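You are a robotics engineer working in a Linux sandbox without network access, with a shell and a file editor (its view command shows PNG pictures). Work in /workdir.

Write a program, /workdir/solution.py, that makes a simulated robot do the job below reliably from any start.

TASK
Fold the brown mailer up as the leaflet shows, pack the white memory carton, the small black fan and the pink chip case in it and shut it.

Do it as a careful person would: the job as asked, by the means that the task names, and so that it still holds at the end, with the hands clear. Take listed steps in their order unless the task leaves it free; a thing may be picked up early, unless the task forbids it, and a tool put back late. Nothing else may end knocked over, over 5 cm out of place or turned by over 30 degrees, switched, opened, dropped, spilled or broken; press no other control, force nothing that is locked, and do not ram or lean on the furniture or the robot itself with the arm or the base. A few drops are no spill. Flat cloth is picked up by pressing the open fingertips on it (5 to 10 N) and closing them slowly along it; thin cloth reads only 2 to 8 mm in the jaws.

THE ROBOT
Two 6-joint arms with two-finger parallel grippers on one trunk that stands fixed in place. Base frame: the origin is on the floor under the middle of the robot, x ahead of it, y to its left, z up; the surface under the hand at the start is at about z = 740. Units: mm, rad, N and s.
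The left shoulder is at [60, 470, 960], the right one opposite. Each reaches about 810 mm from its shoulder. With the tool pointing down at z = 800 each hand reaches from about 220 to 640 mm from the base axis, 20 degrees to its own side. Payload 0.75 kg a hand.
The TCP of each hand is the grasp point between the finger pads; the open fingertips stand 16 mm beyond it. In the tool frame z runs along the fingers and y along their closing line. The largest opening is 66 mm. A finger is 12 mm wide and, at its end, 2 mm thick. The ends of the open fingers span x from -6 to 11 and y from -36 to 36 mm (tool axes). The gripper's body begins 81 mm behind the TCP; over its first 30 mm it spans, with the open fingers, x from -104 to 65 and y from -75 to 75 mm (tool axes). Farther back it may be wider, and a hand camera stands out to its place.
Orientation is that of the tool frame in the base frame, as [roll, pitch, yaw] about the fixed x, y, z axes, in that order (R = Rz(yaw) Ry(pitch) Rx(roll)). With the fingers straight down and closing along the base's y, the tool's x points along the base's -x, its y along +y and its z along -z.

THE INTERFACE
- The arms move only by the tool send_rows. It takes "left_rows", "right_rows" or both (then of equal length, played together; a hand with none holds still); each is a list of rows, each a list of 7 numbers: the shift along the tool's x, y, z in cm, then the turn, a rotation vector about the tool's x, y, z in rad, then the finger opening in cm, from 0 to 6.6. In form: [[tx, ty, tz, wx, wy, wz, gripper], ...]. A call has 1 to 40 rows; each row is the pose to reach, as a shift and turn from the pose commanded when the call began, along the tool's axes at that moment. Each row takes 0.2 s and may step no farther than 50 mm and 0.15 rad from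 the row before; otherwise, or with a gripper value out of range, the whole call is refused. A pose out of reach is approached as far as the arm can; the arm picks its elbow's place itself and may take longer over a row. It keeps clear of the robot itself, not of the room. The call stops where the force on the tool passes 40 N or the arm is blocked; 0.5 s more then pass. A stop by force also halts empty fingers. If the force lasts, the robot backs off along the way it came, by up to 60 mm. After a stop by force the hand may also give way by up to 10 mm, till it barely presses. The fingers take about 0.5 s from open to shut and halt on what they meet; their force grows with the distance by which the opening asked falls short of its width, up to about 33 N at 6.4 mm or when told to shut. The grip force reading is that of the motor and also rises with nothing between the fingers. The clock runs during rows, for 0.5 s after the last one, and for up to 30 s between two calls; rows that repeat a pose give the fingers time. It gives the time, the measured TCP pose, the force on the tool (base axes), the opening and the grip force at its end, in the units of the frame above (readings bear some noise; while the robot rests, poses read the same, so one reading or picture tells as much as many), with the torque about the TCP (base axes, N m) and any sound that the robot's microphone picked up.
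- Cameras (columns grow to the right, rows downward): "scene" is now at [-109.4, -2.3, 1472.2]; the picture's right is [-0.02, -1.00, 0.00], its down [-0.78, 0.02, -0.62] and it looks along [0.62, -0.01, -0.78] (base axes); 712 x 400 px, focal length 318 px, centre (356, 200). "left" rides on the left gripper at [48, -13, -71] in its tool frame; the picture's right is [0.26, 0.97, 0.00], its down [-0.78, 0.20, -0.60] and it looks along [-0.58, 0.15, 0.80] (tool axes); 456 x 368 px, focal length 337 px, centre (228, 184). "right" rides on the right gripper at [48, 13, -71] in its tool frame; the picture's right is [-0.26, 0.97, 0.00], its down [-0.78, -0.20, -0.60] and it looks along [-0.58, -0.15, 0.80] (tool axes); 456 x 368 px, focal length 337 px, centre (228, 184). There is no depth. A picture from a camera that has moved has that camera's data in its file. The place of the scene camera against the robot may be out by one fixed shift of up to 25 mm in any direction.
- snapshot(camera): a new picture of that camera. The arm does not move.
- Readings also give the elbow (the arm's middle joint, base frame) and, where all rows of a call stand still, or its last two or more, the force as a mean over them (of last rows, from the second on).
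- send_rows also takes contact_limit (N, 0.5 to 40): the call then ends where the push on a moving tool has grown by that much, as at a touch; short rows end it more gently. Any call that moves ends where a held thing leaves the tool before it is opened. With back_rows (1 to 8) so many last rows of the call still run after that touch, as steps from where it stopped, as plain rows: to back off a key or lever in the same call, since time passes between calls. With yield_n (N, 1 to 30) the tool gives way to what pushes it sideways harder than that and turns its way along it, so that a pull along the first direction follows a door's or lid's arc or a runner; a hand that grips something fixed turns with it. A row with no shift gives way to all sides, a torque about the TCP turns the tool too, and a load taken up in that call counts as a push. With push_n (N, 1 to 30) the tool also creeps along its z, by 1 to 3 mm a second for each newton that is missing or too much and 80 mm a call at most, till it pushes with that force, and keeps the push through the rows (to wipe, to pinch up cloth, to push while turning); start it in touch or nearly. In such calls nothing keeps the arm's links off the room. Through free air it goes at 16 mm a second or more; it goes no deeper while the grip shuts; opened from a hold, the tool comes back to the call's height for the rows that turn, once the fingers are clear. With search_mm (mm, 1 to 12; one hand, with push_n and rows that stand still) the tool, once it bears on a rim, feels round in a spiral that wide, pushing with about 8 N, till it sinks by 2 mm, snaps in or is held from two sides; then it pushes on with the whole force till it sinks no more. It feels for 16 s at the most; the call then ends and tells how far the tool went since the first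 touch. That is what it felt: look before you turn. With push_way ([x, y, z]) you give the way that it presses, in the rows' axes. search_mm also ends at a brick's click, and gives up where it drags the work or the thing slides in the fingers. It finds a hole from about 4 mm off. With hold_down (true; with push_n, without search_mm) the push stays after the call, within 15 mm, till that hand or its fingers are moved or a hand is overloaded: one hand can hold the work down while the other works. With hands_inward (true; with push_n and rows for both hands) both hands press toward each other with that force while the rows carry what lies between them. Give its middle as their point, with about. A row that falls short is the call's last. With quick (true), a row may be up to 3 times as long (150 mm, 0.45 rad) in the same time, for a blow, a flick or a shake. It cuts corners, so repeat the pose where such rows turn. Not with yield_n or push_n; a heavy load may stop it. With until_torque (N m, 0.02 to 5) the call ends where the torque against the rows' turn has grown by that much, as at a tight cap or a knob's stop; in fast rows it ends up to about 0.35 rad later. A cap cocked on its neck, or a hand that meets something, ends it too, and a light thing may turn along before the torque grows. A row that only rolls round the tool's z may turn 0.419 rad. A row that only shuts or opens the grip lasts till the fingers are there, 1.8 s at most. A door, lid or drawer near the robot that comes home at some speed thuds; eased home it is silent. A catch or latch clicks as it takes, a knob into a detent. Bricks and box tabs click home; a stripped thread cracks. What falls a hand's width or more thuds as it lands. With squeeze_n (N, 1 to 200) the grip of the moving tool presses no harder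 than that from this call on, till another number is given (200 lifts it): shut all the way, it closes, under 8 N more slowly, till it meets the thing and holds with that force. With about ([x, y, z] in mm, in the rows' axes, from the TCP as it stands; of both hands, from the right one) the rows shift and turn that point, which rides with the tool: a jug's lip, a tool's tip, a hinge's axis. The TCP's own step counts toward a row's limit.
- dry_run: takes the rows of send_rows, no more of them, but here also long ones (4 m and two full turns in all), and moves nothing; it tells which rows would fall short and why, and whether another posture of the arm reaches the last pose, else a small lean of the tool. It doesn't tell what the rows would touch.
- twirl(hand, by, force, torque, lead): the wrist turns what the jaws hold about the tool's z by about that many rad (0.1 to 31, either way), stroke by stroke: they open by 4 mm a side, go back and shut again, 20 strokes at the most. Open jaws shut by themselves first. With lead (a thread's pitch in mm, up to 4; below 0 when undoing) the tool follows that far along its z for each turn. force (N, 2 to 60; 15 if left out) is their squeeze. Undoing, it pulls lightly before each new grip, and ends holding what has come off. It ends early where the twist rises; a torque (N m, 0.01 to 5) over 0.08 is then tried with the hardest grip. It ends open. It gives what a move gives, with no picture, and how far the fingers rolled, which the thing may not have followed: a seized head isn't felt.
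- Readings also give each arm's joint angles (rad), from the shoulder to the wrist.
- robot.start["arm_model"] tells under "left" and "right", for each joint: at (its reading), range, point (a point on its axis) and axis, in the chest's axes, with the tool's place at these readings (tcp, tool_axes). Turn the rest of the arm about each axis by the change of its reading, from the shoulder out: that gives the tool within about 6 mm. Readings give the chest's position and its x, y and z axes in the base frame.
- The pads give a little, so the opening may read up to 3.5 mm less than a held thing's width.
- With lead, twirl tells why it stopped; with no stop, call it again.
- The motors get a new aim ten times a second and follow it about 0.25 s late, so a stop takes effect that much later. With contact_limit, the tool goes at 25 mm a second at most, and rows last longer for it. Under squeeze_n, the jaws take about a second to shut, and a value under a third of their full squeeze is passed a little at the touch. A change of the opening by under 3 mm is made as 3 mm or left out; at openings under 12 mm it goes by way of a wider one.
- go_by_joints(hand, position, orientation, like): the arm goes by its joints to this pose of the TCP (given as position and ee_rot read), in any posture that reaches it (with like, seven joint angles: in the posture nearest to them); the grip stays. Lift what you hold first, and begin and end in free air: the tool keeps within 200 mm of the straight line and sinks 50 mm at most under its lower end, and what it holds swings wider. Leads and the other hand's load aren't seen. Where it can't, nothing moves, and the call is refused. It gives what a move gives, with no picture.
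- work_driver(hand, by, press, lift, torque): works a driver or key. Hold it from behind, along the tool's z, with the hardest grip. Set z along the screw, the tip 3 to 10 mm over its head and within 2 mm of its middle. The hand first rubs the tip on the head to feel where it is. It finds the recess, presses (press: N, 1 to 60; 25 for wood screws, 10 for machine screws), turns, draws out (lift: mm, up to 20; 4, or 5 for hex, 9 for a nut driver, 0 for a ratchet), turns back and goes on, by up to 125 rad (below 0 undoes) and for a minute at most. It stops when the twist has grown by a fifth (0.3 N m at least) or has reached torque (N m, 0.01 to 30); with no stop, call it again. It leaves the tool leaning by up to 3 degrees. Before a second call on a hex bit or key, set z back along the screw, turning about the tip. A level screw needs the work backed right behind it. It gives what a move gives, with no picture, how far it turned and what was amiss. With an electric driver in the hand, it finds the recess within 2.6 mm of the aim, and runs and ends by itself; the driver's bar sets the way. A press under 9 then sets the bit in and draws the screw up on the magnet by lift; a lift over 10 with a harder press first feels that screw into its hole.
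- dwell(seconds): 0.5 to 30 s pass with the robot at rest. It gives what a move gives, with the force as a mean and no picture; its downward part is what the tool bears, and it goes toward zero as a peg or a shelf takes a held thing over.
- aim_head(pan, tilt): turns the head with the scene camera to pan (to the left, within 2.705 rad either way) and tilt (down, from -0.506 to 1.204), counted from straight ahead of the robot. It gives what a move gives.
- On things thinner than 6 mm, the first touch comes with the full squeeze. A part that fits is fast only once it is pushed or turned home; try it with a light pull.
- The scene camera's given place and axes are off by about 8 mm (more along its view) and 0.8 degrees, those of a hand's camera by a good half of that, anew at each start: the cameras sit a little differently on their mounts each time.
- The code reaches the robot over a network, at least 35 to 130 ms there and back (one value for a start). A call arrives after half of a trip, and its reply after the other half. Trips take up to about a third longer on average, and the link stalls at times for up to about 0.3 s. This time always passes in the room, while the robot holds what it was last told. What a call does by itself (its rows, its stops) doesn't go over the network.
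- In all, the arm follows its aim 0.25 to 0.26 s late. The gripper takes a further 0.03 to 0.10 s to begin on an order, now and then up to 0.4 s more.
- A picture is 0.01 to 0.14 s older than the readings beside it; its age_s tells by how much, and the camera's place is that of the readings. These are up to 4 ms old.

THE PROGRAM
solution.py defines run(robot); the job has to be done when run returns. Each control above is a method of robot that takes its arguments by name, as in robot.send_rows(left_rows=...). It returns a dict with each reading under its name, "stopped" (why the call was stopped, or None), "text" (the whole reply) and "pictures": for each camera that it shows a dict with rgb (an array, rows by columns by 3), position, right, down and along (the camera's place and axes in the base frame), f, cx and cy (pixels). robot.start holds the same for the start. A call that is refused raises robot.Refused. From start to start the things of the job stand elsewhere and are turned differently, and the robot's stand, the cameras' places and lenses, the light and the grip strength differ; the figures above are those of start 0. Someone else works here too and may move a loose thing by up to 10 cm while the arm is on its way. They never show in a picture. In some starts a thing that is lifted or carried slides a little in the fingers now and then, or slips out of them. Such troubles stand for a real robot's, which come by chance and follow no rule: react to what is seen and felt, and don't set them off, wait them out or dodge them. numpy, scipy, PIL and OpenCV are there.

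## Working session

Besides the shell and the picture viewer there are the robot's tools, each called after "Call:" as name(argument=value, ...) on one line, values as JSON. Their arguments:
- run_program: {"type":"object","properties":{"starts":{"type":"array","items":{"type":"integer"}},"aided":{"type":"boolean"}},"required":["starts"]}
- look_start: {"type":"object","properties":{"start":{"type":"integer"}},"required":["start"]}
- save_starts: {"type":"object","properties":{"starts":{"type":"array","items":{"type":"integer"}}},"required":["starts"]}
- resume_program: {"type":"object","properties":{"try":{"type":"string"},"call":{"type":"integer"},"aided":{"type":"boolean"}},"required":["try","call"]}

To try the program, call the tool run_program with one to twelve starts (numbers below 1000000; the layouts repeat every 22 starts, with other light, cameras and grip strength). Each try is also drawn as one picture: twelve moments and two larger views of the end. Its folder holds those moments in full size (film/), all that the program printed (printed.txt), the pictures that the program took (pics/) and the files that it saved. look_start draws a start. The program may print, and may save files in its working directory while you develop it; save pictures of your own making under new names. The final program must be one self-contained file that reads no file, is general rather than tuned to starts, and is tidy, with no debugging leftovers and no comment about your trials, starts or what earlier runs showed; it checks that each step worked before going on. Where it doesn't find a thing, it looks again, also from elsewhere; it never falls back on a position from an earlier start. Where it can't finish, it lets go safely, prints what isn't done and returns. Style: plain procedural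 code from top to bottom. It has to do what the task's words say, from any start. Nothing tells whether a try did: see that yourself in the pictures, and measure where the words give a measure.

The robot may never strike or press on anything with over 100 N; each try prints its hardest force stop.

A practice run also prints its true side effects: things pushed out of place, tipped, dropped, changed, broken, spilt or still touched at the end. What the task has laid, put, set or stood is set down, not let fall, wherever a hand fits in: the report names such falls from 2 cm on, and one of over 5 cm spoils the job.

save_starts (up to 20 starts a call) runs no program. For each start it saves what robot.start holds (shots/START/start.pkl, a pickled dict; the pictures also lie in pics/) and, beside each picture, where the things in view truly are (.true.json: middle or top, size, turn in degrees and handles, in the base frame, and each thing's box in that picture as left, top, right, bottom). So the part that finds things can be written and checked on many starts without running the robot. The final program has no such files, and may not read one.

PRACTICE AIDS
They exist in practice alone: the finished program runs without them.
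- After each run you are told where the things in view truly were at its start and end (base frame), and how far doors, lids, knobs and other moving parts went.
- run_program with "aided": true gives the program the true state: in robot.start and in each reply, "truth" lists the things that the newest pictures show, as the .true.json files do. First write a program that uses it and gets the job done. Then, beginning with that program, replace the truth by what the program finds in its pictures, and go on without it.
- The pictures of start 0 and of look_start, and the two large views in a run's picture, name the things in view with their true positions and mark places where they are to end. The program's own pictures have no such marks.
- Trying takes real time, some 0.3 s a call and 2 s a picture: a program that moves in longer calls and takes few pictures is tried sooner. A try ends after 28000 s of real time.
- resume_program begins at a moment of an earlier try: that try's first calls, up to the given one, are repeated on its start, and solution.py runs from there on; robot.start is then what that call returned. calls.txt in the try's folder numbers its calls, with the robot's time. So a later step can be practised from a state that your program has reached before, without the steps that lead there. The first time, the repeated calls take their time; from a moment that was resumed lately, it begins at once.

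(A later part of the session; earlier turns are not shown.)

Call:
run_program(starts=[6,3,9,19,0,14], aided=true)

```text
start 6: the program ran to its end; ended at 462 s after 239 calls; force stops 0; side effects: mailer front is still touched; mailer right side is still touched; mailer right inner is still touched; picture: runs/066_start6/film.png
truly, at the start (base frame, mm): brown mailer middle [341.0, 49.0, 741.0], turned -77.0 degrees; white memory carton middle [401.0, -261.0, 756.0], turned -85.0 degrees; brown mailer inside top [345.0, 50.0, 743.0], turned -77.0 degrees; small black fan middle [316.0, -269.0, 756.0], turned -81.0 degrees; pink chip case middle [482.0, -254.0, 756.0], turned -90.0 degrees; brown mailer front wall middle [253.0, 29.0, 741.0], turned to 0.0 degrees (shut 90.0, open 0.0); brown mailer left front ear middle [227.0, 148.0, 741.0], turned to -0.0 degrees (shut 90.0, open 0.0); brown mailer left outer wall middle [312.0, 176.0, 741.0], turned to -0.0 degrees (shut 90.0, open 0.0); brown mailer right front ear middle [280.0, -89.0, 741.0], turned to -0.0 degrees (shut 90.0, open 0.0); order board middle [401.0, -261.0, 744.0], turned -85.0 degrees; brown mailer back wall middle [429.0, 69.0, 741.0], turned to -0.0 degrees (shut 90.0, open 0.0); brown mailer right outer wall middle [369.0, -78.0, 741.0], turned to -0.0 degrees (shut 90.0, open 0.0); brown mailer left wall top middle [305.0, 210.0, 741.0], turned to 0.0 degrees (shut 90.0, open 0.0); brown mailer left back ear middle [401.0, 187.0, 741.0], turned to 0.0 degrees (shut 90.0, open 0.0); brown mailer right wall top middle [377.0, -112.0, 741.0], turned to 0.0 degrees (shut 90.0, open 0.0); brown mailer left inner wall middle [297.0, 243.0, 741.0], turned to 0.0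 degrees (shut 90.0, open 0.0)
truly, at the end (base frame, mm): brown mailer middle [342.0, 103.0, 743.0], turned -88.0 degrees; white memory carton middle [401.0, -261.0, 756.0], turned -85.0 degrees; brown mailer inside top [346.0, 103.0, 745.0], turned -88.0 degrees; small black fan middle [316.0, -269.0, 756.0], turned -81.0 degrees; brown mailer right outer wall middle [346.0, 5.0, 776.0], turned to 89.8 degrees (shut 90.0, open 0.0); brown mailer right inner wall middle [345.0, 11.0, 778.0], turned to 104.7 degrees (shut 90.0, open 0.0); brown mailer right front ear middle [311.0, 7.0, 776.0], turned to 89.5 degrees (shut 90.0, open 0.0); brown mailer right wall top middle [346.0, 9.0, 808.0], turned to 75.6 degrees (shut 90.0, open 0.0); brown mailer front wall middle [282.0, 101.0, 774.0], turned to 87.1 degrees (shut 90.0, open 0.0); brown mailer left front ear middle [277.0, 222.0, 771.0], turned to -0.7 degrees (shut 90.0, open 0.0); brown mailer back wall middle [405.0, 105.0, 774.0], turned to 83.4 degrees (shut 90.0, open 0.0); brown mailer right lid wing middle [428.0, -3.0, 863.0], turned to -1.2 degrees (shut 90.0, open 0.0); brown mailer lid middle [424.0, 107.0, 861.0], turned to -8.9 degrees (shut 90.0, open 0.0); brown mailer left lid wing middle [420.0, 217.0, 860.0], turned to 1.0 degrees (shut 90.0, open 0.0); brown mailer left inner wall middle [335.0, 302.0, 743.0], turned to 1.2 degrees (shut 90.0, open 0.0); brown mailer tuck flap middle [447.0, 109.0, 943.0], turned to -0.8 degrees (shut 90.0, open 0.0)
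truly, parts that move: brown mailer front wall turns from 90 (shut) to 0 (open) degrees: 0 at the start, 0 to 101.3 on the way, 87.1 at the end; brown mailer left front ear turns from 90 (shut) to 0 (open) degrees: -0 at the start, -0.7 to 0.7 on the way, -0.7 at the end; brown mailer left outer wall turns from 90 (shut) to 0 (open) degrees: -0 at the start, -0 to 2.3 on the way, 0.9 at the end; brown mailer right front ear turns from 90 (shut) to 0 (open) degrees: -0 at the start, -1 to 156.6 on the way, 89.5 at the end; brown mailer back wall turns from 90 (shut) to 0 (open) degrees: -0 at the start, -0 to 148.9 on the way, 83.4 at the end; brown mailer right outer wall turns from 90 (shut) to 0 (open) degrees: -0 at the start, -2.4 to 90.5 on the way, 89.8 at the end; brown mailer left wall top turns from 90 (shut) to 0 (open) degrees: 0 at the start, 0 to 1.2 on the way, 1.1 at the end; brown mailer left back ear turns from 90 (shut) to 0 (open) degrees: 0 at the start, -31.1 to 0.5 on the way, -14.5 at the end
GIVEUP the right wall does not lock

start 3: the program ran to its end; ended at 437 s after 203 calls; force stops 0; side effects: mailer front is still touched; mailer right side is still touched; mailer right inner is still touched; picture: runs/066_start3/film.png
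truly, at the start (base frame, mm): brown mailer middle [407.0, 193.0, 741.0], turned -90.0 degrees; white memory carton middle [469.0, -188.0, 756.0], turned -84.0 degrees; brown mailer inside top [411.0, 193.0, 743.0], turned -90.0 degrees; small black fan middle [385.0, -197.0, 756.0], turned -80.0 degrees; pink chip case middle [551.0, -179.0, 756.0], turned -89.0 degrees; brown mailer front wall middle [317.0, 193.0, 741.0], turned to 0.0 degrees (shut 90.0, open 0.0); brown mailer right outer wall middle [408.0, 63.0, 741.0], turned to -0.0 degrees (shut 90.0, open 0.0); brown mailer right front ear middle [318.0, 72.0, 741.0], turned to -0.0 degrees (shut 90.0, open 0.0); brown mailer back wall middle [498.0, 194.0, 741.0], turned to -0.0 degrees (shut 90.0, open 0.0); brown mailer right wall top middle [408.0, 29.0, 741.0], turned to 0.0 degrees (shut 90.0, open 0.0); brown mailer left front ear middle [318.0, 314.0, 741.0], turned to -0.0 degrees (shut 90.0, open 0.0); brown mailer left outer wall middle [407.0, 323.0, 741.0], turned to -0.0 degrees (shut 90.0, open 0.0); brown mailer right back ear middle [497.0, 73.0, 741.0], turned to 0.0 degrees (shut 90.0, open 0.0); brown mailer right inner wall middle [408.0, -6.0, 741.0], turned to 0.0 degrees (shut 90.0, open 0.0); order board middle [469.0, -188.0, 744.0], turned -84.0 degrees; brown mailer left back ear middle [496.0, 315.0, 741.0], turned to 0.0 degrees (shut 90.0, open 0.0)
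truly, at the end (base frame, mm): brown mailer middle [347.0, 106.0, 745.0], turned -87.0 degrees; white memory carton middle [469.0, -188.0, 756.0], turned -84.0 degrees; brown mailer inside top [351.0, 107.0, 746.0], turned -87.0 degrees; small black fan middle [385.0, -197.0, 756.0], turned -80.0 degrees; brown mailer right outer wall middle [352.0, 9.0, 780.0], turned to 90.1 degrees (shut 90.0, open 0.0); brown mailer right inner wall middle [352.0, 16.0, 782.0], turned to 113.0 degrees (shut 90.0, open 0.0); brown mailer right front ear middle [318.0, 11.0, 779.0], turned to 89.6 degrees (shut 90.0, open 0.0); brown mailer right wall top middle [352.0, 14.0, 812.0], turned to 67.0 degrees (shut 90.0, open 0.0); brown mailer front wall middle [287.0, 104.0, 776.0], turned to 87.5 degrees (shut 90.0, open 0.0); brown mailer left front ear middle [281.0, 225.0, 771.0], turned to 0.3 degrees (shut 90.0, open 0.0); brown mailer back wall middle [410.0, 110.0, 776.0], turned to 82.8 degrees (shut 90.0, open 0.0); brown mailer right lid wing middle [434.0, 4.0, 867.0], turned to -1.2 degrees (shut 90.0, open 0.0); brown mailer lid middle [428.0, 114.0, 863.0], turned to -6.5 degrees (shut 90.0, open 0.0); brown mailer left lid wing middle [422.0, 224.0, 860.0], turned to 1.0 degrees (shut 90.0, open 0.0); brown mailer left inner wall middle [337.0, 305.0, 743.0], turned to 1.1 degrees (shut 90.0, open 0.0); brown mailer tuck flap middle [448.0, 118.0, 946.0], turned to -1.2 degrees (shut 90.0, open 0.0)
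truly, parts that move: brown mailer front wall turns from 90 (shut) to 0 (open) degrees: 0 at the start, 0 to 98.3 on the way, 87.5 at the end; brown mailer right outer wall turns from 90 (shut) to 0 (open) degrees: -0 at the start, -1.5 to 90.5 on the way, 90.1 at the end; brown mailer right front ear turns from 90 (shut) to 0 (open) degrees: -0 at the start, -1.3 to 157.8 on the way, 89.6 at the end; brown mailer back wall turns from 90 (shut) to 0 (open) degrees: -0 at the start, -0.1 to 148.3 on the way, 82.8 at the end; brown mailer right wall top turns from 90 (shut) to 0 (open) degrees: 0 at the start, 0 to 70.7 on the way, 67 at the end; brown mailer left front ear turns from 90 (shut) to 0 (open) degrees: -0 at the start, -0 to 0.6 on the way, 0.3 at the end; brown mailer left outer wall turns from 90 (shut) to 0 (open) degrees: -0 at the start, -0 to 2.3 on the way, 1.8 at the end; brown mailer right back ear turns from 90 (shut) to 0 (open) degrees: 0 at the start, -13.3 to 150.3 on the way, 89.6 at the end
GIVEUP the right wall does not lock

start 9: the program ran to its end; ended at 343 s after 159 calls; force stops 4, the hardest at 40 N; side effects: mailer is still touched; picture: runs/066_start9/film.png
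truly, at the start (base frame, mm): brown mailer middle [295.0, 278.0, 741.0], turned -87.0 degrees; white memory carton middle [445.0, -147.0, 756.0], turned 27.0 degrees; brown mailer inside top [299.0, 278.0, 743.0], turned -87.0 degrees; small black fan middle [483.0, -223.0, 756.0], turned 31.0 degrees; pink chip case middle [408.0, -74.0, 756.0], turned 22.0 degrees; order board middle [445.0, -147.0, 744.0], turned 27.0 degrees; brown mailer right inner wall middle [304.0, 79.0, 741.0], turned to 0.0 degrees (shut 90.0, open 0.0); brown mailer back wall middle [386.0, 282.0, 741.0], turned to -0.0 degrees (shut 90.0, open 0.0); brown mailer right back ear middle [390.0, 161.0, 741.0], turned to 0.0 degrees (shut 90.0, open 0.0); brown mailer right outer wall middle [301.0, 148.0, 741.0], turned to -0.0 degrees (shut 90.0, open 0.0); brown mailer right wall top middle [303.0, 113.0, 741.0], turned to 0.0 degrees (shut 90.0, open 0.0); brown mailer lid middle [475.0, 286.0, 741.0], turned to -0.0 degrees (shut 90.0, open 0.0); brown mailer right lid wing middle [480.0, 175.0, 741.0], turned to 0.0 degrees (shut 90.0, open 0.0); brown mailer front wall middle [205.0, 274.0, 741.0], turned to 0.0 degrees (shut 90.0, open 0.0); brown mailer right front ear middle [212.0, 153.0, 741.0], turned to -0.0 degrees (shut 90.0, open 0.0); brown mailer left back ear middle [379.0, 403.0, 741.0], turned to 0.0 degrees (shut 90.0, open 0.0)
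truly, at the end (base frame, mm): brown mailer middle [268.0, 198.0, 741.0], turned -80.0 degrees; white memory carton middle [445.0, -147.0, 756.0], turned 27.0 degrees; brown mailer inside top [272.0, 199.0, 743.0], turned -80.0 degrees; small black fan middle [483.0, -223.0, 756.0], turned 31.0 degrees; pink chip case middle [408.0, -74.0, 756.0], turned 22.0 degrees; brown mailer back wall middle [357.0, 214.0, 742.0], turned to 0.0 degrees (shut 90.0, open 0.0); brown mailer right back ear middle [377.0, 95.0, 742.0], turned to 0.0 degrees (shut 90.0, open 0.0); brown mailer right outer wall middle [291.0, 70.0, 742.0], turned to 0.0 degrees (shut 90.0, open 0.0); brown mailer front wall middle [179.0, 182.0, 742.0], turned to 0.1 degrees (shut 90.0, open 0.0); brown mailer lid middle [445.0, 230.0, 741.0], turned to -0.0 degrees (shut 90.0, open 0.0); brown mailer right wall top middle [297.0, 36.0, 742.0], turned to 0.0 degrees (shut 90.0, open 0.0); brown mailer left back ear middle [334.0, 333.0, 742.0], turned to 0.0 degrees (shut 90.0, open 0.0); brown mailer left outer wall middle [245.0, 326.0, 742.0], turned to 0.0 degrees (shut 90.0, open 0.0); brown mailer right lid wing middle [465.0, 122.0, 742.0], turned to 0.0 degrees (shut 90.0, open 0.0); brown mailer right inner wall middle [304.0, 2.0, 742.0], turned to 0.0 degrees (shut 90.0, open 0.0); brown mailer left wall top middle [239.0, 360.0, 742.0], turned to -0.0 degrees (shut 90.0, open 0.0)
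truly, parts that move: brown mailer right inner wall turns from 90 (shut) to 0 (open) degrees: 0 at the start, 0 to 0 on the way, 0 at the end; brown mailer back wall turns from 90 (shut) to 0 (open) degrees: -0 at the start, -0 to -0 on the way, 0 at the end; brown mailer right back ear turns from 90 (shut) to 0 (open) degrees: 0 at the start, 0 to 0 on the way, 0 at the end; brown mailer right outer wall turns from 90 (shut) to 0 (open) degrees: -0 at the start, -0 to 0.1 on the way, 0 at the end; brown mailer right wall top turns from 90 (shut) to 0 (open) degrees: 0 at the start, 0 to 0 on the way, 0 at the end; brown mailer lid turns from 90 (shut) to 0 (open) degrees: -0 at the start, -0 to -0 on the way, -0 at the end; brown mailer right lid wing turns from 90 (shut) to 0 (open) degrees: 0 at the start, 0 to 0 on the way, 0 at the end; brown mailer front wall turns from 90 (shut) to 0 (open) degrees: 0 at the start, 0 to 0.1 on the way, 0.1 at the end
GIVEUP the lid does not come up

start 19: the program ran to its end; ended at 360 s after 172 calls; force stops 1, the hardest at 40 N; side effects: mailer back is still touched; picture: runs/066_start19/film.png
truly, at the start (base frame, mm): brown mailer middle [248.0, 62.0, 741.0], turned -102.0 degrees; white memory carton middle [438.0, -331.0, 756.0], turned -119.0 degrees; brown mailer inside top [251.0, 61.0, 743.0], turned -102.0 degrees; small black fan middle [364.0, -290.0, 756.0], turned -115.0 degrees; pink chip case middle [510.0, -371.0, 756.0], turned -124.0 degrees; brown mailer back wall middle [336.0, 43.0, 741.0], turned to -0.0 degrees (shut 90.0, open 0.0); brown mailer lid middle [423.0, 25.0, 741.0], turned to -0.0 degrees (shut 90.0, open 0.0); brown mailer right back ear middle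 [310.0, -75.0, 741.0], turned to 0.0 degrees (shut 90.0, open 0.0); brown mailer right lid wing middle [401.0, -83.0, 741.0], turned to 0.0 degrees (shut 90.0, open 0.0); brown mailer left back ear middle [360.0, 162.0, 741.0], turned to 0.0 degrees (shut 90.0, open 0.0); brown mailer left lid wing middle [446.0, 133.0, 741.0], turned to 0.0 degrees (shut 90.0, open 0.0); brown mailer right outer wall middle [221.0, -66.0, 741.0], turned to -0.0 degrees (shut 90.0, open 0.0); brown mailer tuck flap middle [507.0, 8.0, 741.0], turned to -0.0 degrees (shut 90.0, open 0.0); brown mailer right wall top middle [214.0, -100.0, 741.0], turned to 0.0 degrees (shut 90.0, open 0.0); brown mailer left outer wall middle [274.0, 189.0, 741.0], turned to -0.0 degrees (shut 90.0, open 0.0); brown mailer right inner wall middle [207.0, -133.0, 741.0], turned to 0.0 degrees (shut 90.0, open 0.0)
truly, at the end (base frame, mm): brown mailer middle [250.0, 107.0, 741.0], turned -85.0 degrees; white memory carton middle [438.0, -331.0, 756.0], turned -119.0 degrees; brown mailer inside top [254.0, 108.0, 743.0], turned -85.0 degrees; small black fan middle [364.0, -290.0, 756.0], turned -115.0 degrees; pink chip case middle [510.0, -371.0, 756.0], turned -124.0 degrees; brown mailer back wall middle [341.0, 115.0, 741.0], turned to -0.0 degrees (shut 90.0, open 0.0); brown mailer right back ear middle [350.0, -6.0, 742.0], turned to 0.0 degrees (shut 90.0, open 0.0); brown mailer right outer wall middle [262.0, -22.0, 742.0], turned to 0.0 degrees (shut 90.0, open 0.0); brown mailer front wall middle [160.0, 100.0, 742.0], turned to 0.0 degrees (shut 90.0, open 0.0); brown mailer left back ear middle [329.0, 236.0, 742.0], turned to 0.0 degrees (shut 90.0, open 0.0); brown mailer lid middle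 [429.0, 123.0, 741.0], turned to -0.0 degrees (shut 90.0, open 0.0); brown mailer left outer wall middle [239.0, 237.0, 742.0], turned to 0.0 degrees (shut 90.0, open 0.0); brown mailer right wall top middle [265.0, -57.0, 742.0], turned to 0.0 degrees (shut 90.0, open 0.0); brown mailer right lid wing middle [439.0, 13.0, 742.0], turned to 0.1 degrees (shut 90.0, open 0.0); brown mailer left wall top middle [236.0, 272.0, 742.0], turned to -0.0 degrees (shut 90.0, open 0.0); brown mailer left lid wing middle [420.0, 233.0, 742.0], turned to 0.1 degrees (shut 90.0, open 0.0)
truly, parts that move: brown mailer back wall turns from 90 (shut) to 0 (open) degrees: -0 at the start, -0 to 0.8 on the way, -0 at the end; brown mailer lid turns from 90 (shut) to 0 (open) degrees: -0 at the start, -0.1 to 0.3 on the way, -0 at the end; brown mailer right back ear turns from 90 (shut) to 0 (open) degrees: 0 at the start, 0 to 0 on the way, 0 at the end; brown mailer right lid wing turns from 90 (shut) to 0 (open) degrees: 0 at the start, 0 to 0.1 on the way, 0.1 at the end; brown mailer left back ear turns from 90 (shut) to 0 (open) degrees: 0 at the start, 0 to 0 on the way, 0 at the end; brown mailer left lid wing turns from 90 (shut) to 0 (open) degrees: 0 at the start, 0 to 1.4 on the way, 0.1 at the end; brown mailer right outer wall turns from 90 (shut) to 0 (open) degrees: -0 at the start, -0 to 0.2 on the way, 0 at the end; brown mailer tuck flap turns from 90 (shut) to 0 (open) degrees: -0 at the start, -0 to 0.1 on the way, 0.1 at the end
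GIVEUP the lid does not come up

start 0: the program ran to its end; ended at 206 s after 105 calls; force stops 1, the hardest at 40 N; side effects: none; picture: runs/066_start0/film.png
truly, at the start (base frame, mm): brown mailer middle [340.0, 214.0, 741.0], turned -112.0 degrees; white memory carton middle [370.0, -131.0, 756.0], turned -86.0 degrees; brown mailer inside top [343.0, 213.0, 743.0], turned -112.0 degrees; small black fan middle [285.0, -136.0, 756.0], turned -82.0 degrees; pink chip case middle [451.0, -126.0, 756.0], turned -91.0 degrees; brown mailer back wall middle [423.0, 180.0, 741.0], turned to -0.0 degrees (shut 90.0, open 0.0); order board middle [370.0, -131.0, 744.0], turned -86.0 degrees; brown mailer right inner wall middle [264.0, 30.0, 741.0], turned to 0.0 degrees (shut 90.0, open 0.0); brown mailer front wall middle [256.0, 248.0, 741.0], turned to 0.0 degrees (shut 90.0, open 0.0); brown mailer right wall top middle [277.0, 62.0, 741.0], turned to 0.0 degrees (shut 90.0, open 0.0); brown mailer left outer wall middle [389.0, 335.0, 741.0], turned to -0.0 degrees (shut 90.0, open 0.0); brown mailer right outer wall middle [290.0, 94.0, 741.0], turned to -0.0 degrees (shut 90.0, open 0.0); brown mailer left back ear middle [468.0, 293.0, 741.0], turned to 0.0 degrees (shut 90.0, open 0.0); brown mailer right back ear middle [376.0, 69.0, 741.0], turned to 0.0 degrees (shut 90.0, open 0.0); brown mailer left front ear middle [303.0, 360.0, 741.0], turned to -0.0 degrees (shut 90.0, open 0.0); brown mailer lid middle [506.0, 147.0, 741.0], turned to -0.0 degrees (shut 90.0, open 0.0)
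truly, at the end (base frame, mm): brown mailer middle [332.0, 199.0, 741.0], turned -107.0 degrees; white memory carton middle [370.0, -131.0, 756.0], turned -86.0 degrees; brown mailer inside top [335.0, 198.0, 743.0], turned -107.0 degrees; small black fan middle [285.0, -136.0, 756.0], turned -82.0 degrees; pink chip case middle [451.0, -126.0, 756.0], turned -91.0 degrees; brown mailer left lid wing middle [536.0, 252.0, 747.0], turned to 0.8 degrees (shut 90.0, open 0.0); brown mailer right outer wall middle [293.0, 75.0, 742.0], turned to 0.0 degrees (shut 90.0, open 0.0); brown mailer front wall middle [245.0, 226.0, 742.0], turned to 0.2 degrees (shut 90.0, open 0.0); brown mailer lid middle [503.0, 146.0, 747.0], turned to 1.6 degrees (shut 90.0, open 0.0); brown mailer back wall middle [418.0, 173.0, 743.0], turned to 1.9 degrees (shut 90.0, open 0.0); brown mailer right front ear middle [211.0, 110.0, 742.0], turned to 0.2 degrees (shut 90.0, open 0.0); brown mailer tuck flap middle [584.0, 121.0, 752.0], turned to 0.1 degrees (shut 90.0, open 0.0); brown mailer right wall top middle [283.0, 42.0, 742.0], turned to -0.0 degrees (shut 90.0, open 0.0); brown mailer left back ear middle [452.0, 289.0, 743.0], turned to 0.3 degrees (shut 90.0, open 0.0); brown mailer right back ear middle [381.0, 57.0, 743.0], turned to 0.2 degrees (shut 90.0, open 0.0); brown mailer right inner wall middle [273.0, 9.0, 742.0], turned to 0.0 degrees (shut 90.0, open 0.0)
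truly, parts that move: brown mailer back wall turns from 90 (shut) to 0 (open) degrees: -0 at the start, -0 to 1.9 on the way, 1.9 at the end; brown mailer right inner wall turns from 90 (shut) to 0 (open) degrees: 0 at the start, 0 to 0 on the way, 0 at the end; brown mailer front wall turns from 90 (shut) to 0 (open) degrees: 0 at the start, 0 to 0.2 on the way, 0.2 at the end; brown mailer right wall top turns from 90 (shut) to 0 (open) degrees: 0 at the start, 0 to 0 on the way, -0 at the end; brown mailer left outer wall turns from 90 (shut) to 0 (open) degrees: -0 at the start, -0 to 0.3 on the way, 0 at the end; brown mailer right outer wall turns from 90 (shut) to 0 (open) degrees: -0 at the start, -0 to 0.1 on the way, 0 at the end; brown mailer left back ear turns from 90 (shut) to 0 (open) degrees: 0 at the start, 0 to 0.3 on the way, 0.3 at the end; brown mailer right back ear turns from 90 (shut) to 0 (open) degrees: 0 at the start, 0 to 0.2 on the way, 0.2 at the end
GIVEUP a place is out of reach of the left hand

start 14: the program ran to its end; ended at 277 s after 134 calls; force stops 0; side effects: mailer lid is still touched; picture: runs/066_start14/film.png
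truly, at the start (base frame, mm): brown mailer middle [400.0, 173.0, 741.0], turned -88.0 degrees; white memory carton middle [505.0, -231.0, 756.0], turned -85.0 degrees; brown mailer inside top [404.0, 173.0, 743.0], turned -88.0 degrees; small black fan middle [420.0, -239.0, 756.0], turned -81.0 degrees; pink chip case middle [587.0, -223.0, 756.0], turned -90.0 degrees; brown mailer right front ear middle [316.0, 49.0, 741.0], turned to -0.0 degrees (shut 90.0, open 0.0); brown mailer front wall middle [310.0, 170.0, 741.0], turned to -0.0 degrees (shut 90.0, open 0.0); brown mailer right outer wall middle [405.0, 43.0, 741.0], turned to -0.0 degrees (shut 90.0, open 0.0); brown mailer right wall top middle [406.0, 8.0, 741.0], turned to 0.0 degrees (shut 90.0, open 0.0); brown mailer right inner wall middle [408.0, -26.0, 741.0], turned to 0.0 degrees (shut 90.0, open 0.0); brown mailer right back ear middle [494.0, 55.0, 741.0], turned to 0.0 degrees (shut 90.0, open 0.0); brown mailer back wall middle [491.0, 176.0, 741.0], turned to -0.0 degrees (shut 90.0, open 0.0); brown mailer left front ear middle [307.0, 291.0, 741.0], turned to -0.0 degrees (shut 90.0, open 0.0); order board middle [505.0, -231.0, 744.0], turned -85.0 degrees; brown mailer left outer wall middle [396.0, 303.0, 741.0], turned to -0.0 degrees (shut 90.0, open 0.0); brown mailer right lid wing middle [584.0, 69.0, 741.0], turned to 0.0 degrees (shut 90.0, open 0.0)
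truly, at the end (base frame, mm): brown mailer middle [354.0, 172.0, 743.0], turned -107.0 degrees; white memory carton middle [505.0, -231.0, 756.0], turned -85.0 degrees; brown mailer inside top [358.0, 171.0, 744.0], turned -107.0 degrees; small black fan middle [420.0, -239.0, 756.0], turned -81.0 degrees; pink chip case middle [587.0, -223.0, 756.0], turned -90.0 degrees; brown mailer tuck flap middle [473.0, 133.0, 885.0], turned to -0.5 degrees (shut 90.0, open 0.0); brown mailer lid middle [472.0, 135.0, 800.0], turned to 88.8 degrees (shut 90.0, open 0.0); brown mailer left lid wing middle [504.0, 240.0, 802.0], turned to 1.1 degrees (shut 90.0, open 0.0); brown mailer back wall middle [441.0, 145.0, 743.0], turned to -0.0 degrees (shut 90.0, open 0.0); brown mailer left back ear middle [475.0, 261.0, 744.0], turned to -0.0 degrees (shut 90.0, open 0.0); brown mailer right lid wing middle [439.0, 29.0, 799.0], turned to 0.0 degrees (shut 90.0, open 0.0); brown mailer left outer wall middle [393.0, 296.0, 744.0], turned to -0.3 degrees (shut 90.0, open 0.0); brown mailer left wall top middle [403.0, 329.0, 744.0], turned to -0.1 degrees (shut 90.0, open 0.0); brown mailer right back ear middle [403.0, 30.0, 742.0], turned to 1.4 degrees (shut 90.0, open 0.0); brown mailer left inner wall middle [413.0, 362.0, 745.0], turned to -0.0 degrees (shut 90.0, open 0.0); brown mailer front wall middle [268.0, 199.0, 743.0], turned to 0.7 degrees (shut 90.0, open 0.0)
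truly, parts that move: brown mailer right front ear turns from 90 (shut) to 0 (open) degrees: -0 at the start, -0 to -0 on the way, -0 at the end; brown mailer front wall turns from 90 (shut) to 0 (open) degrees: -0 at the start, -4.9 to 0.7 on the way, 0.7 at the end; brown mailer right outer wall turns from 90 (shut) to 0 (open) degrees: -0 at the start, -1.7 to 1.5 on the way, 1.3 at the end; brown mailer right wall top turns from 90 (shut) to 0 (open) degrees: 0 at the start, 0 to 0.2 on the way, 0.1 at the end; brown mailer right inner wall turns from 90 (shut) to 0 (open) degrees: 0 at the start, 0 to 0.1 on the way, 0.1 at the end; brown mailer right back ear turns from 90 (shut) to 0 (open) degrees: 0 at the start, 0 to 1.5 on the way, 1.4 at the end; brown mailer back wall turns from 90 (shut) to 0 (open) degrees: -0 at the start, -0.3 to 10.6 on the way, -0 at the end; brown mailer left front ear turns from 90 (shut) to 0 (open) degrees: -0 at the start, -0 to 1.3 on the way, 1.2 at the end
GIVEUP the front wall does not crease
```

```bash
cd /workdir && wc -l src/*.py dev/h2.py && cat o
```

```text
  330 src/a_core.py
   47 src/b_mailer.py
  247 src/c_see.py
   59 src/d_look.py
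  322 src/e_fold.py
  133 src/f_pack.py
  107 src/g_shut.py
   89 dev/h2.py
 1334 total
#!/bin/bash
for d in $(ls -d /workdir/runs/${1}* | tail -${N:-1}); do echo $d; cut -c1-${W:-260} $d/out.txt; done
```

```bash
cd /workdir && cat src/a_core.py
```

```text
"""Fold the brown mailer, pack the carton, the fan and the chip case in it, and shut it."""
import cv2
import numpy as np
from scipy.ndimage import map_coordinates
from scipy.optimize import least_squares
from scipy.spatial.transform import Rotation

HANDS = ('left', 'right')
SIDES = {'left': 1, 'right': -1}
TABLE = 740.
X, Y, Z = np.eye(3)
DOWN = np.diag([-1., 1, -1])
TIP = np.array([3., 0, 16])
JOINTS = [0, 1, 3, 4, 5, 6]
STIFFNESS = np.array([125., 260, 230, 42, 60, 17])

ARM = {}
NOW = {}


class GiveUp(Exception):
    """A step cannot be done."""


# ---------------------------------------------------------------- poses

def unit(v):
    return np.asarray(v, float) / np.linalg.norm(v)


def spin(vector):
    return cv2.Rodrigues(np.asarray(vector, float))[0]


def turn(axis, degrees):
    return spin(unit(axis) * np.radians(degrees))


def turn_vector(R):
    return Rotation.from_matrix(R).as_rotvec()


def pose(R, p):
    M = np.eye(4)
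    M[:3, :3], M[:3, 3] = R, p
    return M


def inverse(M):
    return pose(M[:3, :3].T, -M[:3, :3].T @ M[:3, 3])


def apply(M, points):
    return np.asarray(points, float) @ M[:3, :3].T + M[:3, 3]


def squared_up(R):
    U, _, V = np.linalg.svd(R)
    return U @ V


def camera_pose(shot):
    return pose(squared_up(np.array([shot['right'], shot['down'], shot['along']]).T), shot['position'])


def heading(M):
    return np.degrees(np.arctan2(M[1, 0], M[0, 0]))


def wrapped(degrees):
    return (degrees + 180) % 360 - 180


def lean(azimuth, tilt, yaw):
    """Fingers down and closing along the y axis turned by yaw, then tilted to point toward the azimuth."""
    return turn(turn(Z, azimuth)[:, 1], -tilt) @ turn(Z, yaw) @ DOWN


def at(R, p, point=TIP):
    """The tool pose that puts a point of the tool at p."""
    return pose(R, np.asarray(p, float) - R @ np.asarray(point, float))


# ---------------------------------------------------------------- kinematics

def chain(hand, q):
    arm, A, points, axes = ARM[hand], np.eye(4), [], []
    for point, axis, angle in zip(arm['points'], arm['axes'], q - arm['zero']):
        points.append(A[:3, :3] @ point + A[:3, 3])
        axes.append(A[:3, :3] @ axis)
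        R = spin(axis * angle)
        A = A @ pose(R, point - R @ point)
    return A @ arm['tool'], np.array(points), np.array(axes)


def forward(hand, q):
    return chain(hand, q)[0]


def jacobian(hand, q):
    M, points, axes = chain(hand, q)
    return M, np.vstack([np.cross(axes, M[:3, 3] - points).T, axes.T])


def solve(hand, goal, q, margin=.03, calm=0.):
    """Joint angles near q for a pose, and how far they miss it (mm). Calm keeps a straight wrist from spinning."""
    low, high = ARM[hand]['range'].T
    start, stay = q, np.array([0, 0, 0, calm, 0, calm]) ** 2
    for _ in range(40):
        M, J = jacobian(hand, q)
        J[3:] *= 50
        error = np.r_[goal[:3, 3] - M[:3, 3], 50 * turn_vector(goal[:3, :3] @ M[:3, :3].T)]
        step = np.linalg.solve(J.T @ J + np.diag(stay + 4), J.T @ error + stay * (start - q))
        if np.abs(step).max() < 3e-5:
            break
        q = np.clip(q + step * min(1, .3 / np.abs(step).max()), low + margin, high - margin)
    return q, np.linalg.norm(error)


def joints(hand):
    return ARM[hand]['q'] + ARM[hand]['offset']


def tool(hand):
    return forward(hand, joints(hand))


def aimed(hand):
    return forward(hand, ARM[hand]['aim'])


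def tip(hand, point=TIP):
    return apply(tool(hand), point)


# ---------------------------------------------------------------- moving

def take_readings(reply):
    NOW['reply'] = reply
    for hand in HANDS:
        arm = ARM[hand]
        arm['read'] = pose(Rotation.from_euler('xyz', reply[hand + '_ee_rot']).as_matrix(), reply[hand + '_position'])
        arm['q'] = solve(hand, arm['read'], np.array(reply[hand + '_joint angles'])[JOINTS], -.1)[0]
        arm['width'] = reply[hand + '_gripper_width']


def connect(robot, start):
    NOW.update(robot=robot)
    for hand in HANDS:
        model = start['arm_model'][hand]
        chest = np.array(start['chest position']).round(-1)
        ARM[hand] = dict(
            zero=np.array(model['at'])[JOINTS], range=np.array(model['range'])[JOINTS],
            points=np.array(model['point'])[JOINTS] + chest, axes=[unit(model['axis'][j]) for j in JOINTS],
            tool=pose(squared_up(np.array(model['tool_axes']).T), np.array(model['tcp']) + chest),
            offset=np.zeros(6), bias=np.zeros(6), way=np.zeros(6), grip=66., adrift=True)
    take_readings(start)
    for hand, arm in ARM.items():
        arm.update(command=arm['read'], aim=arm['q'], mount=inverse(arm['read']) @ camera_pose(start['pictures'][hand]))


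def lead(hand, q, way, push):
    """How far the command must lead the joints against their sag, their friction and a force at the fingertips."""
    sag = np.radians([0, .05 + .8 * q[1], -.1, 0, .1, 0])
    friction = np.radians([.14, .8 + .5 * q[1], .3, .2, .22, .2])
    M, J = jacobian(hand, q)
    torque = J.T @ np.r_[push, np.cross(M[:3, :3] @ TIP, push)] / 1000
    return friction * way - sag + ARM[hand]['bias'] + torque / STIFFNESS


def between(A, B, share):
    R = A[:3, :3] @ spin(turn_vector(A[:3, :3].T @ B[:3, :3]) * share)
    return at(R, apply(A, TIP) * (1 - share) + apply(B, TIP) * share)


def steps_between(A, B, step):
    far = np.linalg.norm(apply(A, TIP) - apply(B, TIP)) / step
    return int(max(far, np.linalg.norm(turn_vector(A[:3, :3].T @ B[:3, :3])) / min(.135, step / 120))) + 1


def send(commands, **options):
    """Play lists of commanded poses, 40 rows at a time; False if the robot stopped early."""
    for first in range(0, max(map(len, commands.values())), 40):
        rows = {}
        for hand, poses in commands.items():
            back = inverse(ARM[hand]['command'])
            rows[hand + '_rows'] = [
                [*map(float, (back @ M)[:3, 3] / 10), *map(float, turn_vector((back @ M)[:3, :3])),
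                 float(ARM[hand]['grip'] / 10)] for M in poses[first:first + 40]]
        reply = NOW['robot'].send_rows(**rows, **options)
        take_readings(reply)
        for hand, poses in commands.items():
            ARM[hand]['command'] = poses[first:first + 40][-1]
            ARM[hand]['adrift'] |= bool(reply['stopped']) or 'short by' in reply['text']
            if reply['stopped']:
                ARM[hand].update(command=ARM[hand]['read'], aim=joints(hand))
        if reply['stopped']:
            return False
    return True


def anchor(hand):
    """Rows count from the robot's own commanded pose: make it the one kept here. Needs free air."""
    arm = ARM[hand]
    try:
        take_readings(NOW['robot'].go_by_joints(
            hand=hand, position=arm['command'][:3, 3].tolist(), like=list(NOW['reply'][hand + '_joint angles']),
            orientation=Rotation.from_matrix(arm['command'][:3, :3]).as_euler('xyz').tolist()))
        arm['adrift'] = False
    except NOW['robot'].Refused:
        pass


def in_small_steps(commands, step=45.):
    """Put rows between commanded poses that lie too far apart for one row."""
    hands = list(commands)
    result = {hand: [] for hand in hands}
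    last = {hand: ARM[hand]['command'] for hand in hands}
    for row in zip(*commands.values()):
        count = 1 + int(max(max(np.linalg.norm(M[:3, 3] - last[hand][:3, 3]) / step,
                                np.linalg.norm(turn_vector(M[:3, :3] @ last[hand][:3, :3].T)) / .14)
                            for hand, M in zip(hands, row)))
        for hand, M in zip(hands, row):
            result[hand] += [between(last[hand], M, (i + 1) / count) for i in range(count)]
            last[hand] = M
    return result


def travel(paths, step=25., push=None, rest=1, **options):
    """Lead the true tools of one or both hands through equally many poses, on from their last aims."""
    poses = {hand: [aimed(hand)] for hand in paths}
    for goals in zip(*paths.values()):
        count = max(steps_between(poses[hand][-1], goal, step) for hand, goal in zip(paths, goals))
        for hand, goal in zip(paths, goals):
            poses[hand] += [between(poses[hand][-1], goal, (i + 1) / count) for i in range(count)]
    commands = {}
    for hand in paths:
        arm, commands[hand] = ARM[hand], []
        q = arm['aim']
        force = np.asarray((push or {}).get(hand, np.zeros(3)), float)
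        for goal in poses[hand][1:]:
            last, (q, miss) = q, solve(hand, goal, q, calm=6)
            if miss > 12:
                raise GiveUp('a place is out of reach of the %s hand' % hand)
            arm['way'] = np.clip(arm['way'] + (q - last) / np.radians(.12), -1, 1)
            commands[hand].append(forward(hand, q - arm['offset'] + lead(hand, q, arm['way'], force)))
        commands[hand] += commands[hand][-1:] * rest
        arm['aim'] = q
    return send(in_small_steps(commands, min(45., 1.6 * step)), **options)


def move(hand, path, grip=None, push=None, **options):
    if grip is not None:
        ARM[hand]['grip'] = grip
    return travel({hand: path if isinstance(path, list) else [path]},
                  push=None if push is None else {hand: push}, **options)


def place(hand, path, tolerance=1., tries=4, **options):
    """Move through free air and correct until the fingertips are at the last pose."""
    goal = path[-1] if isinstance(path, list) else path
    move(hand, path, **options)
    for _ in range(tries):
        if np.linalg.norm(tip(hand) - apply(goal, TIP)) < tolerance:
            break
        arm = ARM[hand]
        arm['bias'] = np.clip(arm['bias'] + .5 * (arm['aim'] - joints(hand)), -.015, .015)
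        arm['aim'] = joints(hand)
        move(hand, goal, rest=0)
    return np.linalg.norm(tip(hand) - apply(goal, TIP))


def posture_for(hand, path):
    """The joint angles at the first pose from which the arm follows the whole path best, and its miss (mm)."""
    low, high = ARM[hand]['range'].T
    poses = [between(A, B, share) for A, B in zip(path, path[1:]) for share in np.linspace(0, 1, steps_between(A, B, 30) + 1)[1:]]
    found = []
    for roll in (-2.2, -.7, .7, 2.2):
        first, miss = solve(hand, path[0], np.r_[.8, .5, 1.4, 0, 1.2, roll])
        if any(np.abs(first - other).max() < .05 for _, _, other in found):
            continue
        q, room = first, min(1, *(first - low), *(high - first))
        for goal in poses:
            q, error = solve(hand, goal, q, calm=6)
            miss, room = max(miss, error), min(room, *(q - low), *(high - q))
        miss += 50 * max(0, .12 - room)
        found.append((round(miss / 2) - room + .6 * (first[4] < 0), miss, first))
    _, miss, first = min(found, key=lambda entry: entry[0])
    return first, miss


def swing(hand, goal, ahead=(), grip=None, **options):
    """Go by the joints through free air, into the posture that suits the poses ahead."""
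    arm = ARM[hand]
    q, miss = posture_for(hand, [goal, *ahead])
    if miss > 12:
        raise GiveUp('a place is out of reach of the %s hand' % hand)
    if np.abs(q - arm['aim']).max() < .03 and grip in (None, arm['grip']):
        return
    arm['bias'] = np.zeros(6)
    count = int(np.abs((q - arm['aim']) / [.07, .07, .09, .12, .12, .12]).max()) + 1
    move(hand, [forward(hand, arm['aim'] + (q - arm['aim']) * (i + 1) / count) for i in range(count)],
         grip, step=40, **options)
    if arm['adrift']:
        anchor(hand)


def set_grip(hand, width, rest=1, **options):
    ARM[hand]['grip'] = width
    return send({hand: [ARM[hand]['command']] * rest}, **options)


def wait(seconds):
    take_readings(NOW['robot'].dwell(seconds=seconds))


def lift(hand, height, **options):
    return move(hand, pose(np.eye(3), Z * height) @ aimed(hand), **options)


def backed(M, distance):
    """A tool pose drawn back along the fingers."""
    return M @ pose(np.eye(3), -Z * distance)


def unload(hand):
    """Take the push off a fingertip that rests on something, so that it is about to rise."""
    arm, q = ARM[hand], joints(hand)
    arm['way'] = np.clip(np.linalg.solve(jacobian(hand, q)[1], np.r_[Z, 0, 0, 0]) / np.radians(.03), -1, 1)
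    send(in_small_steps({hand: [forward(hand, arm['q'] + lead(hand, q, arm['way'], np.zeros(3)))]}))
```

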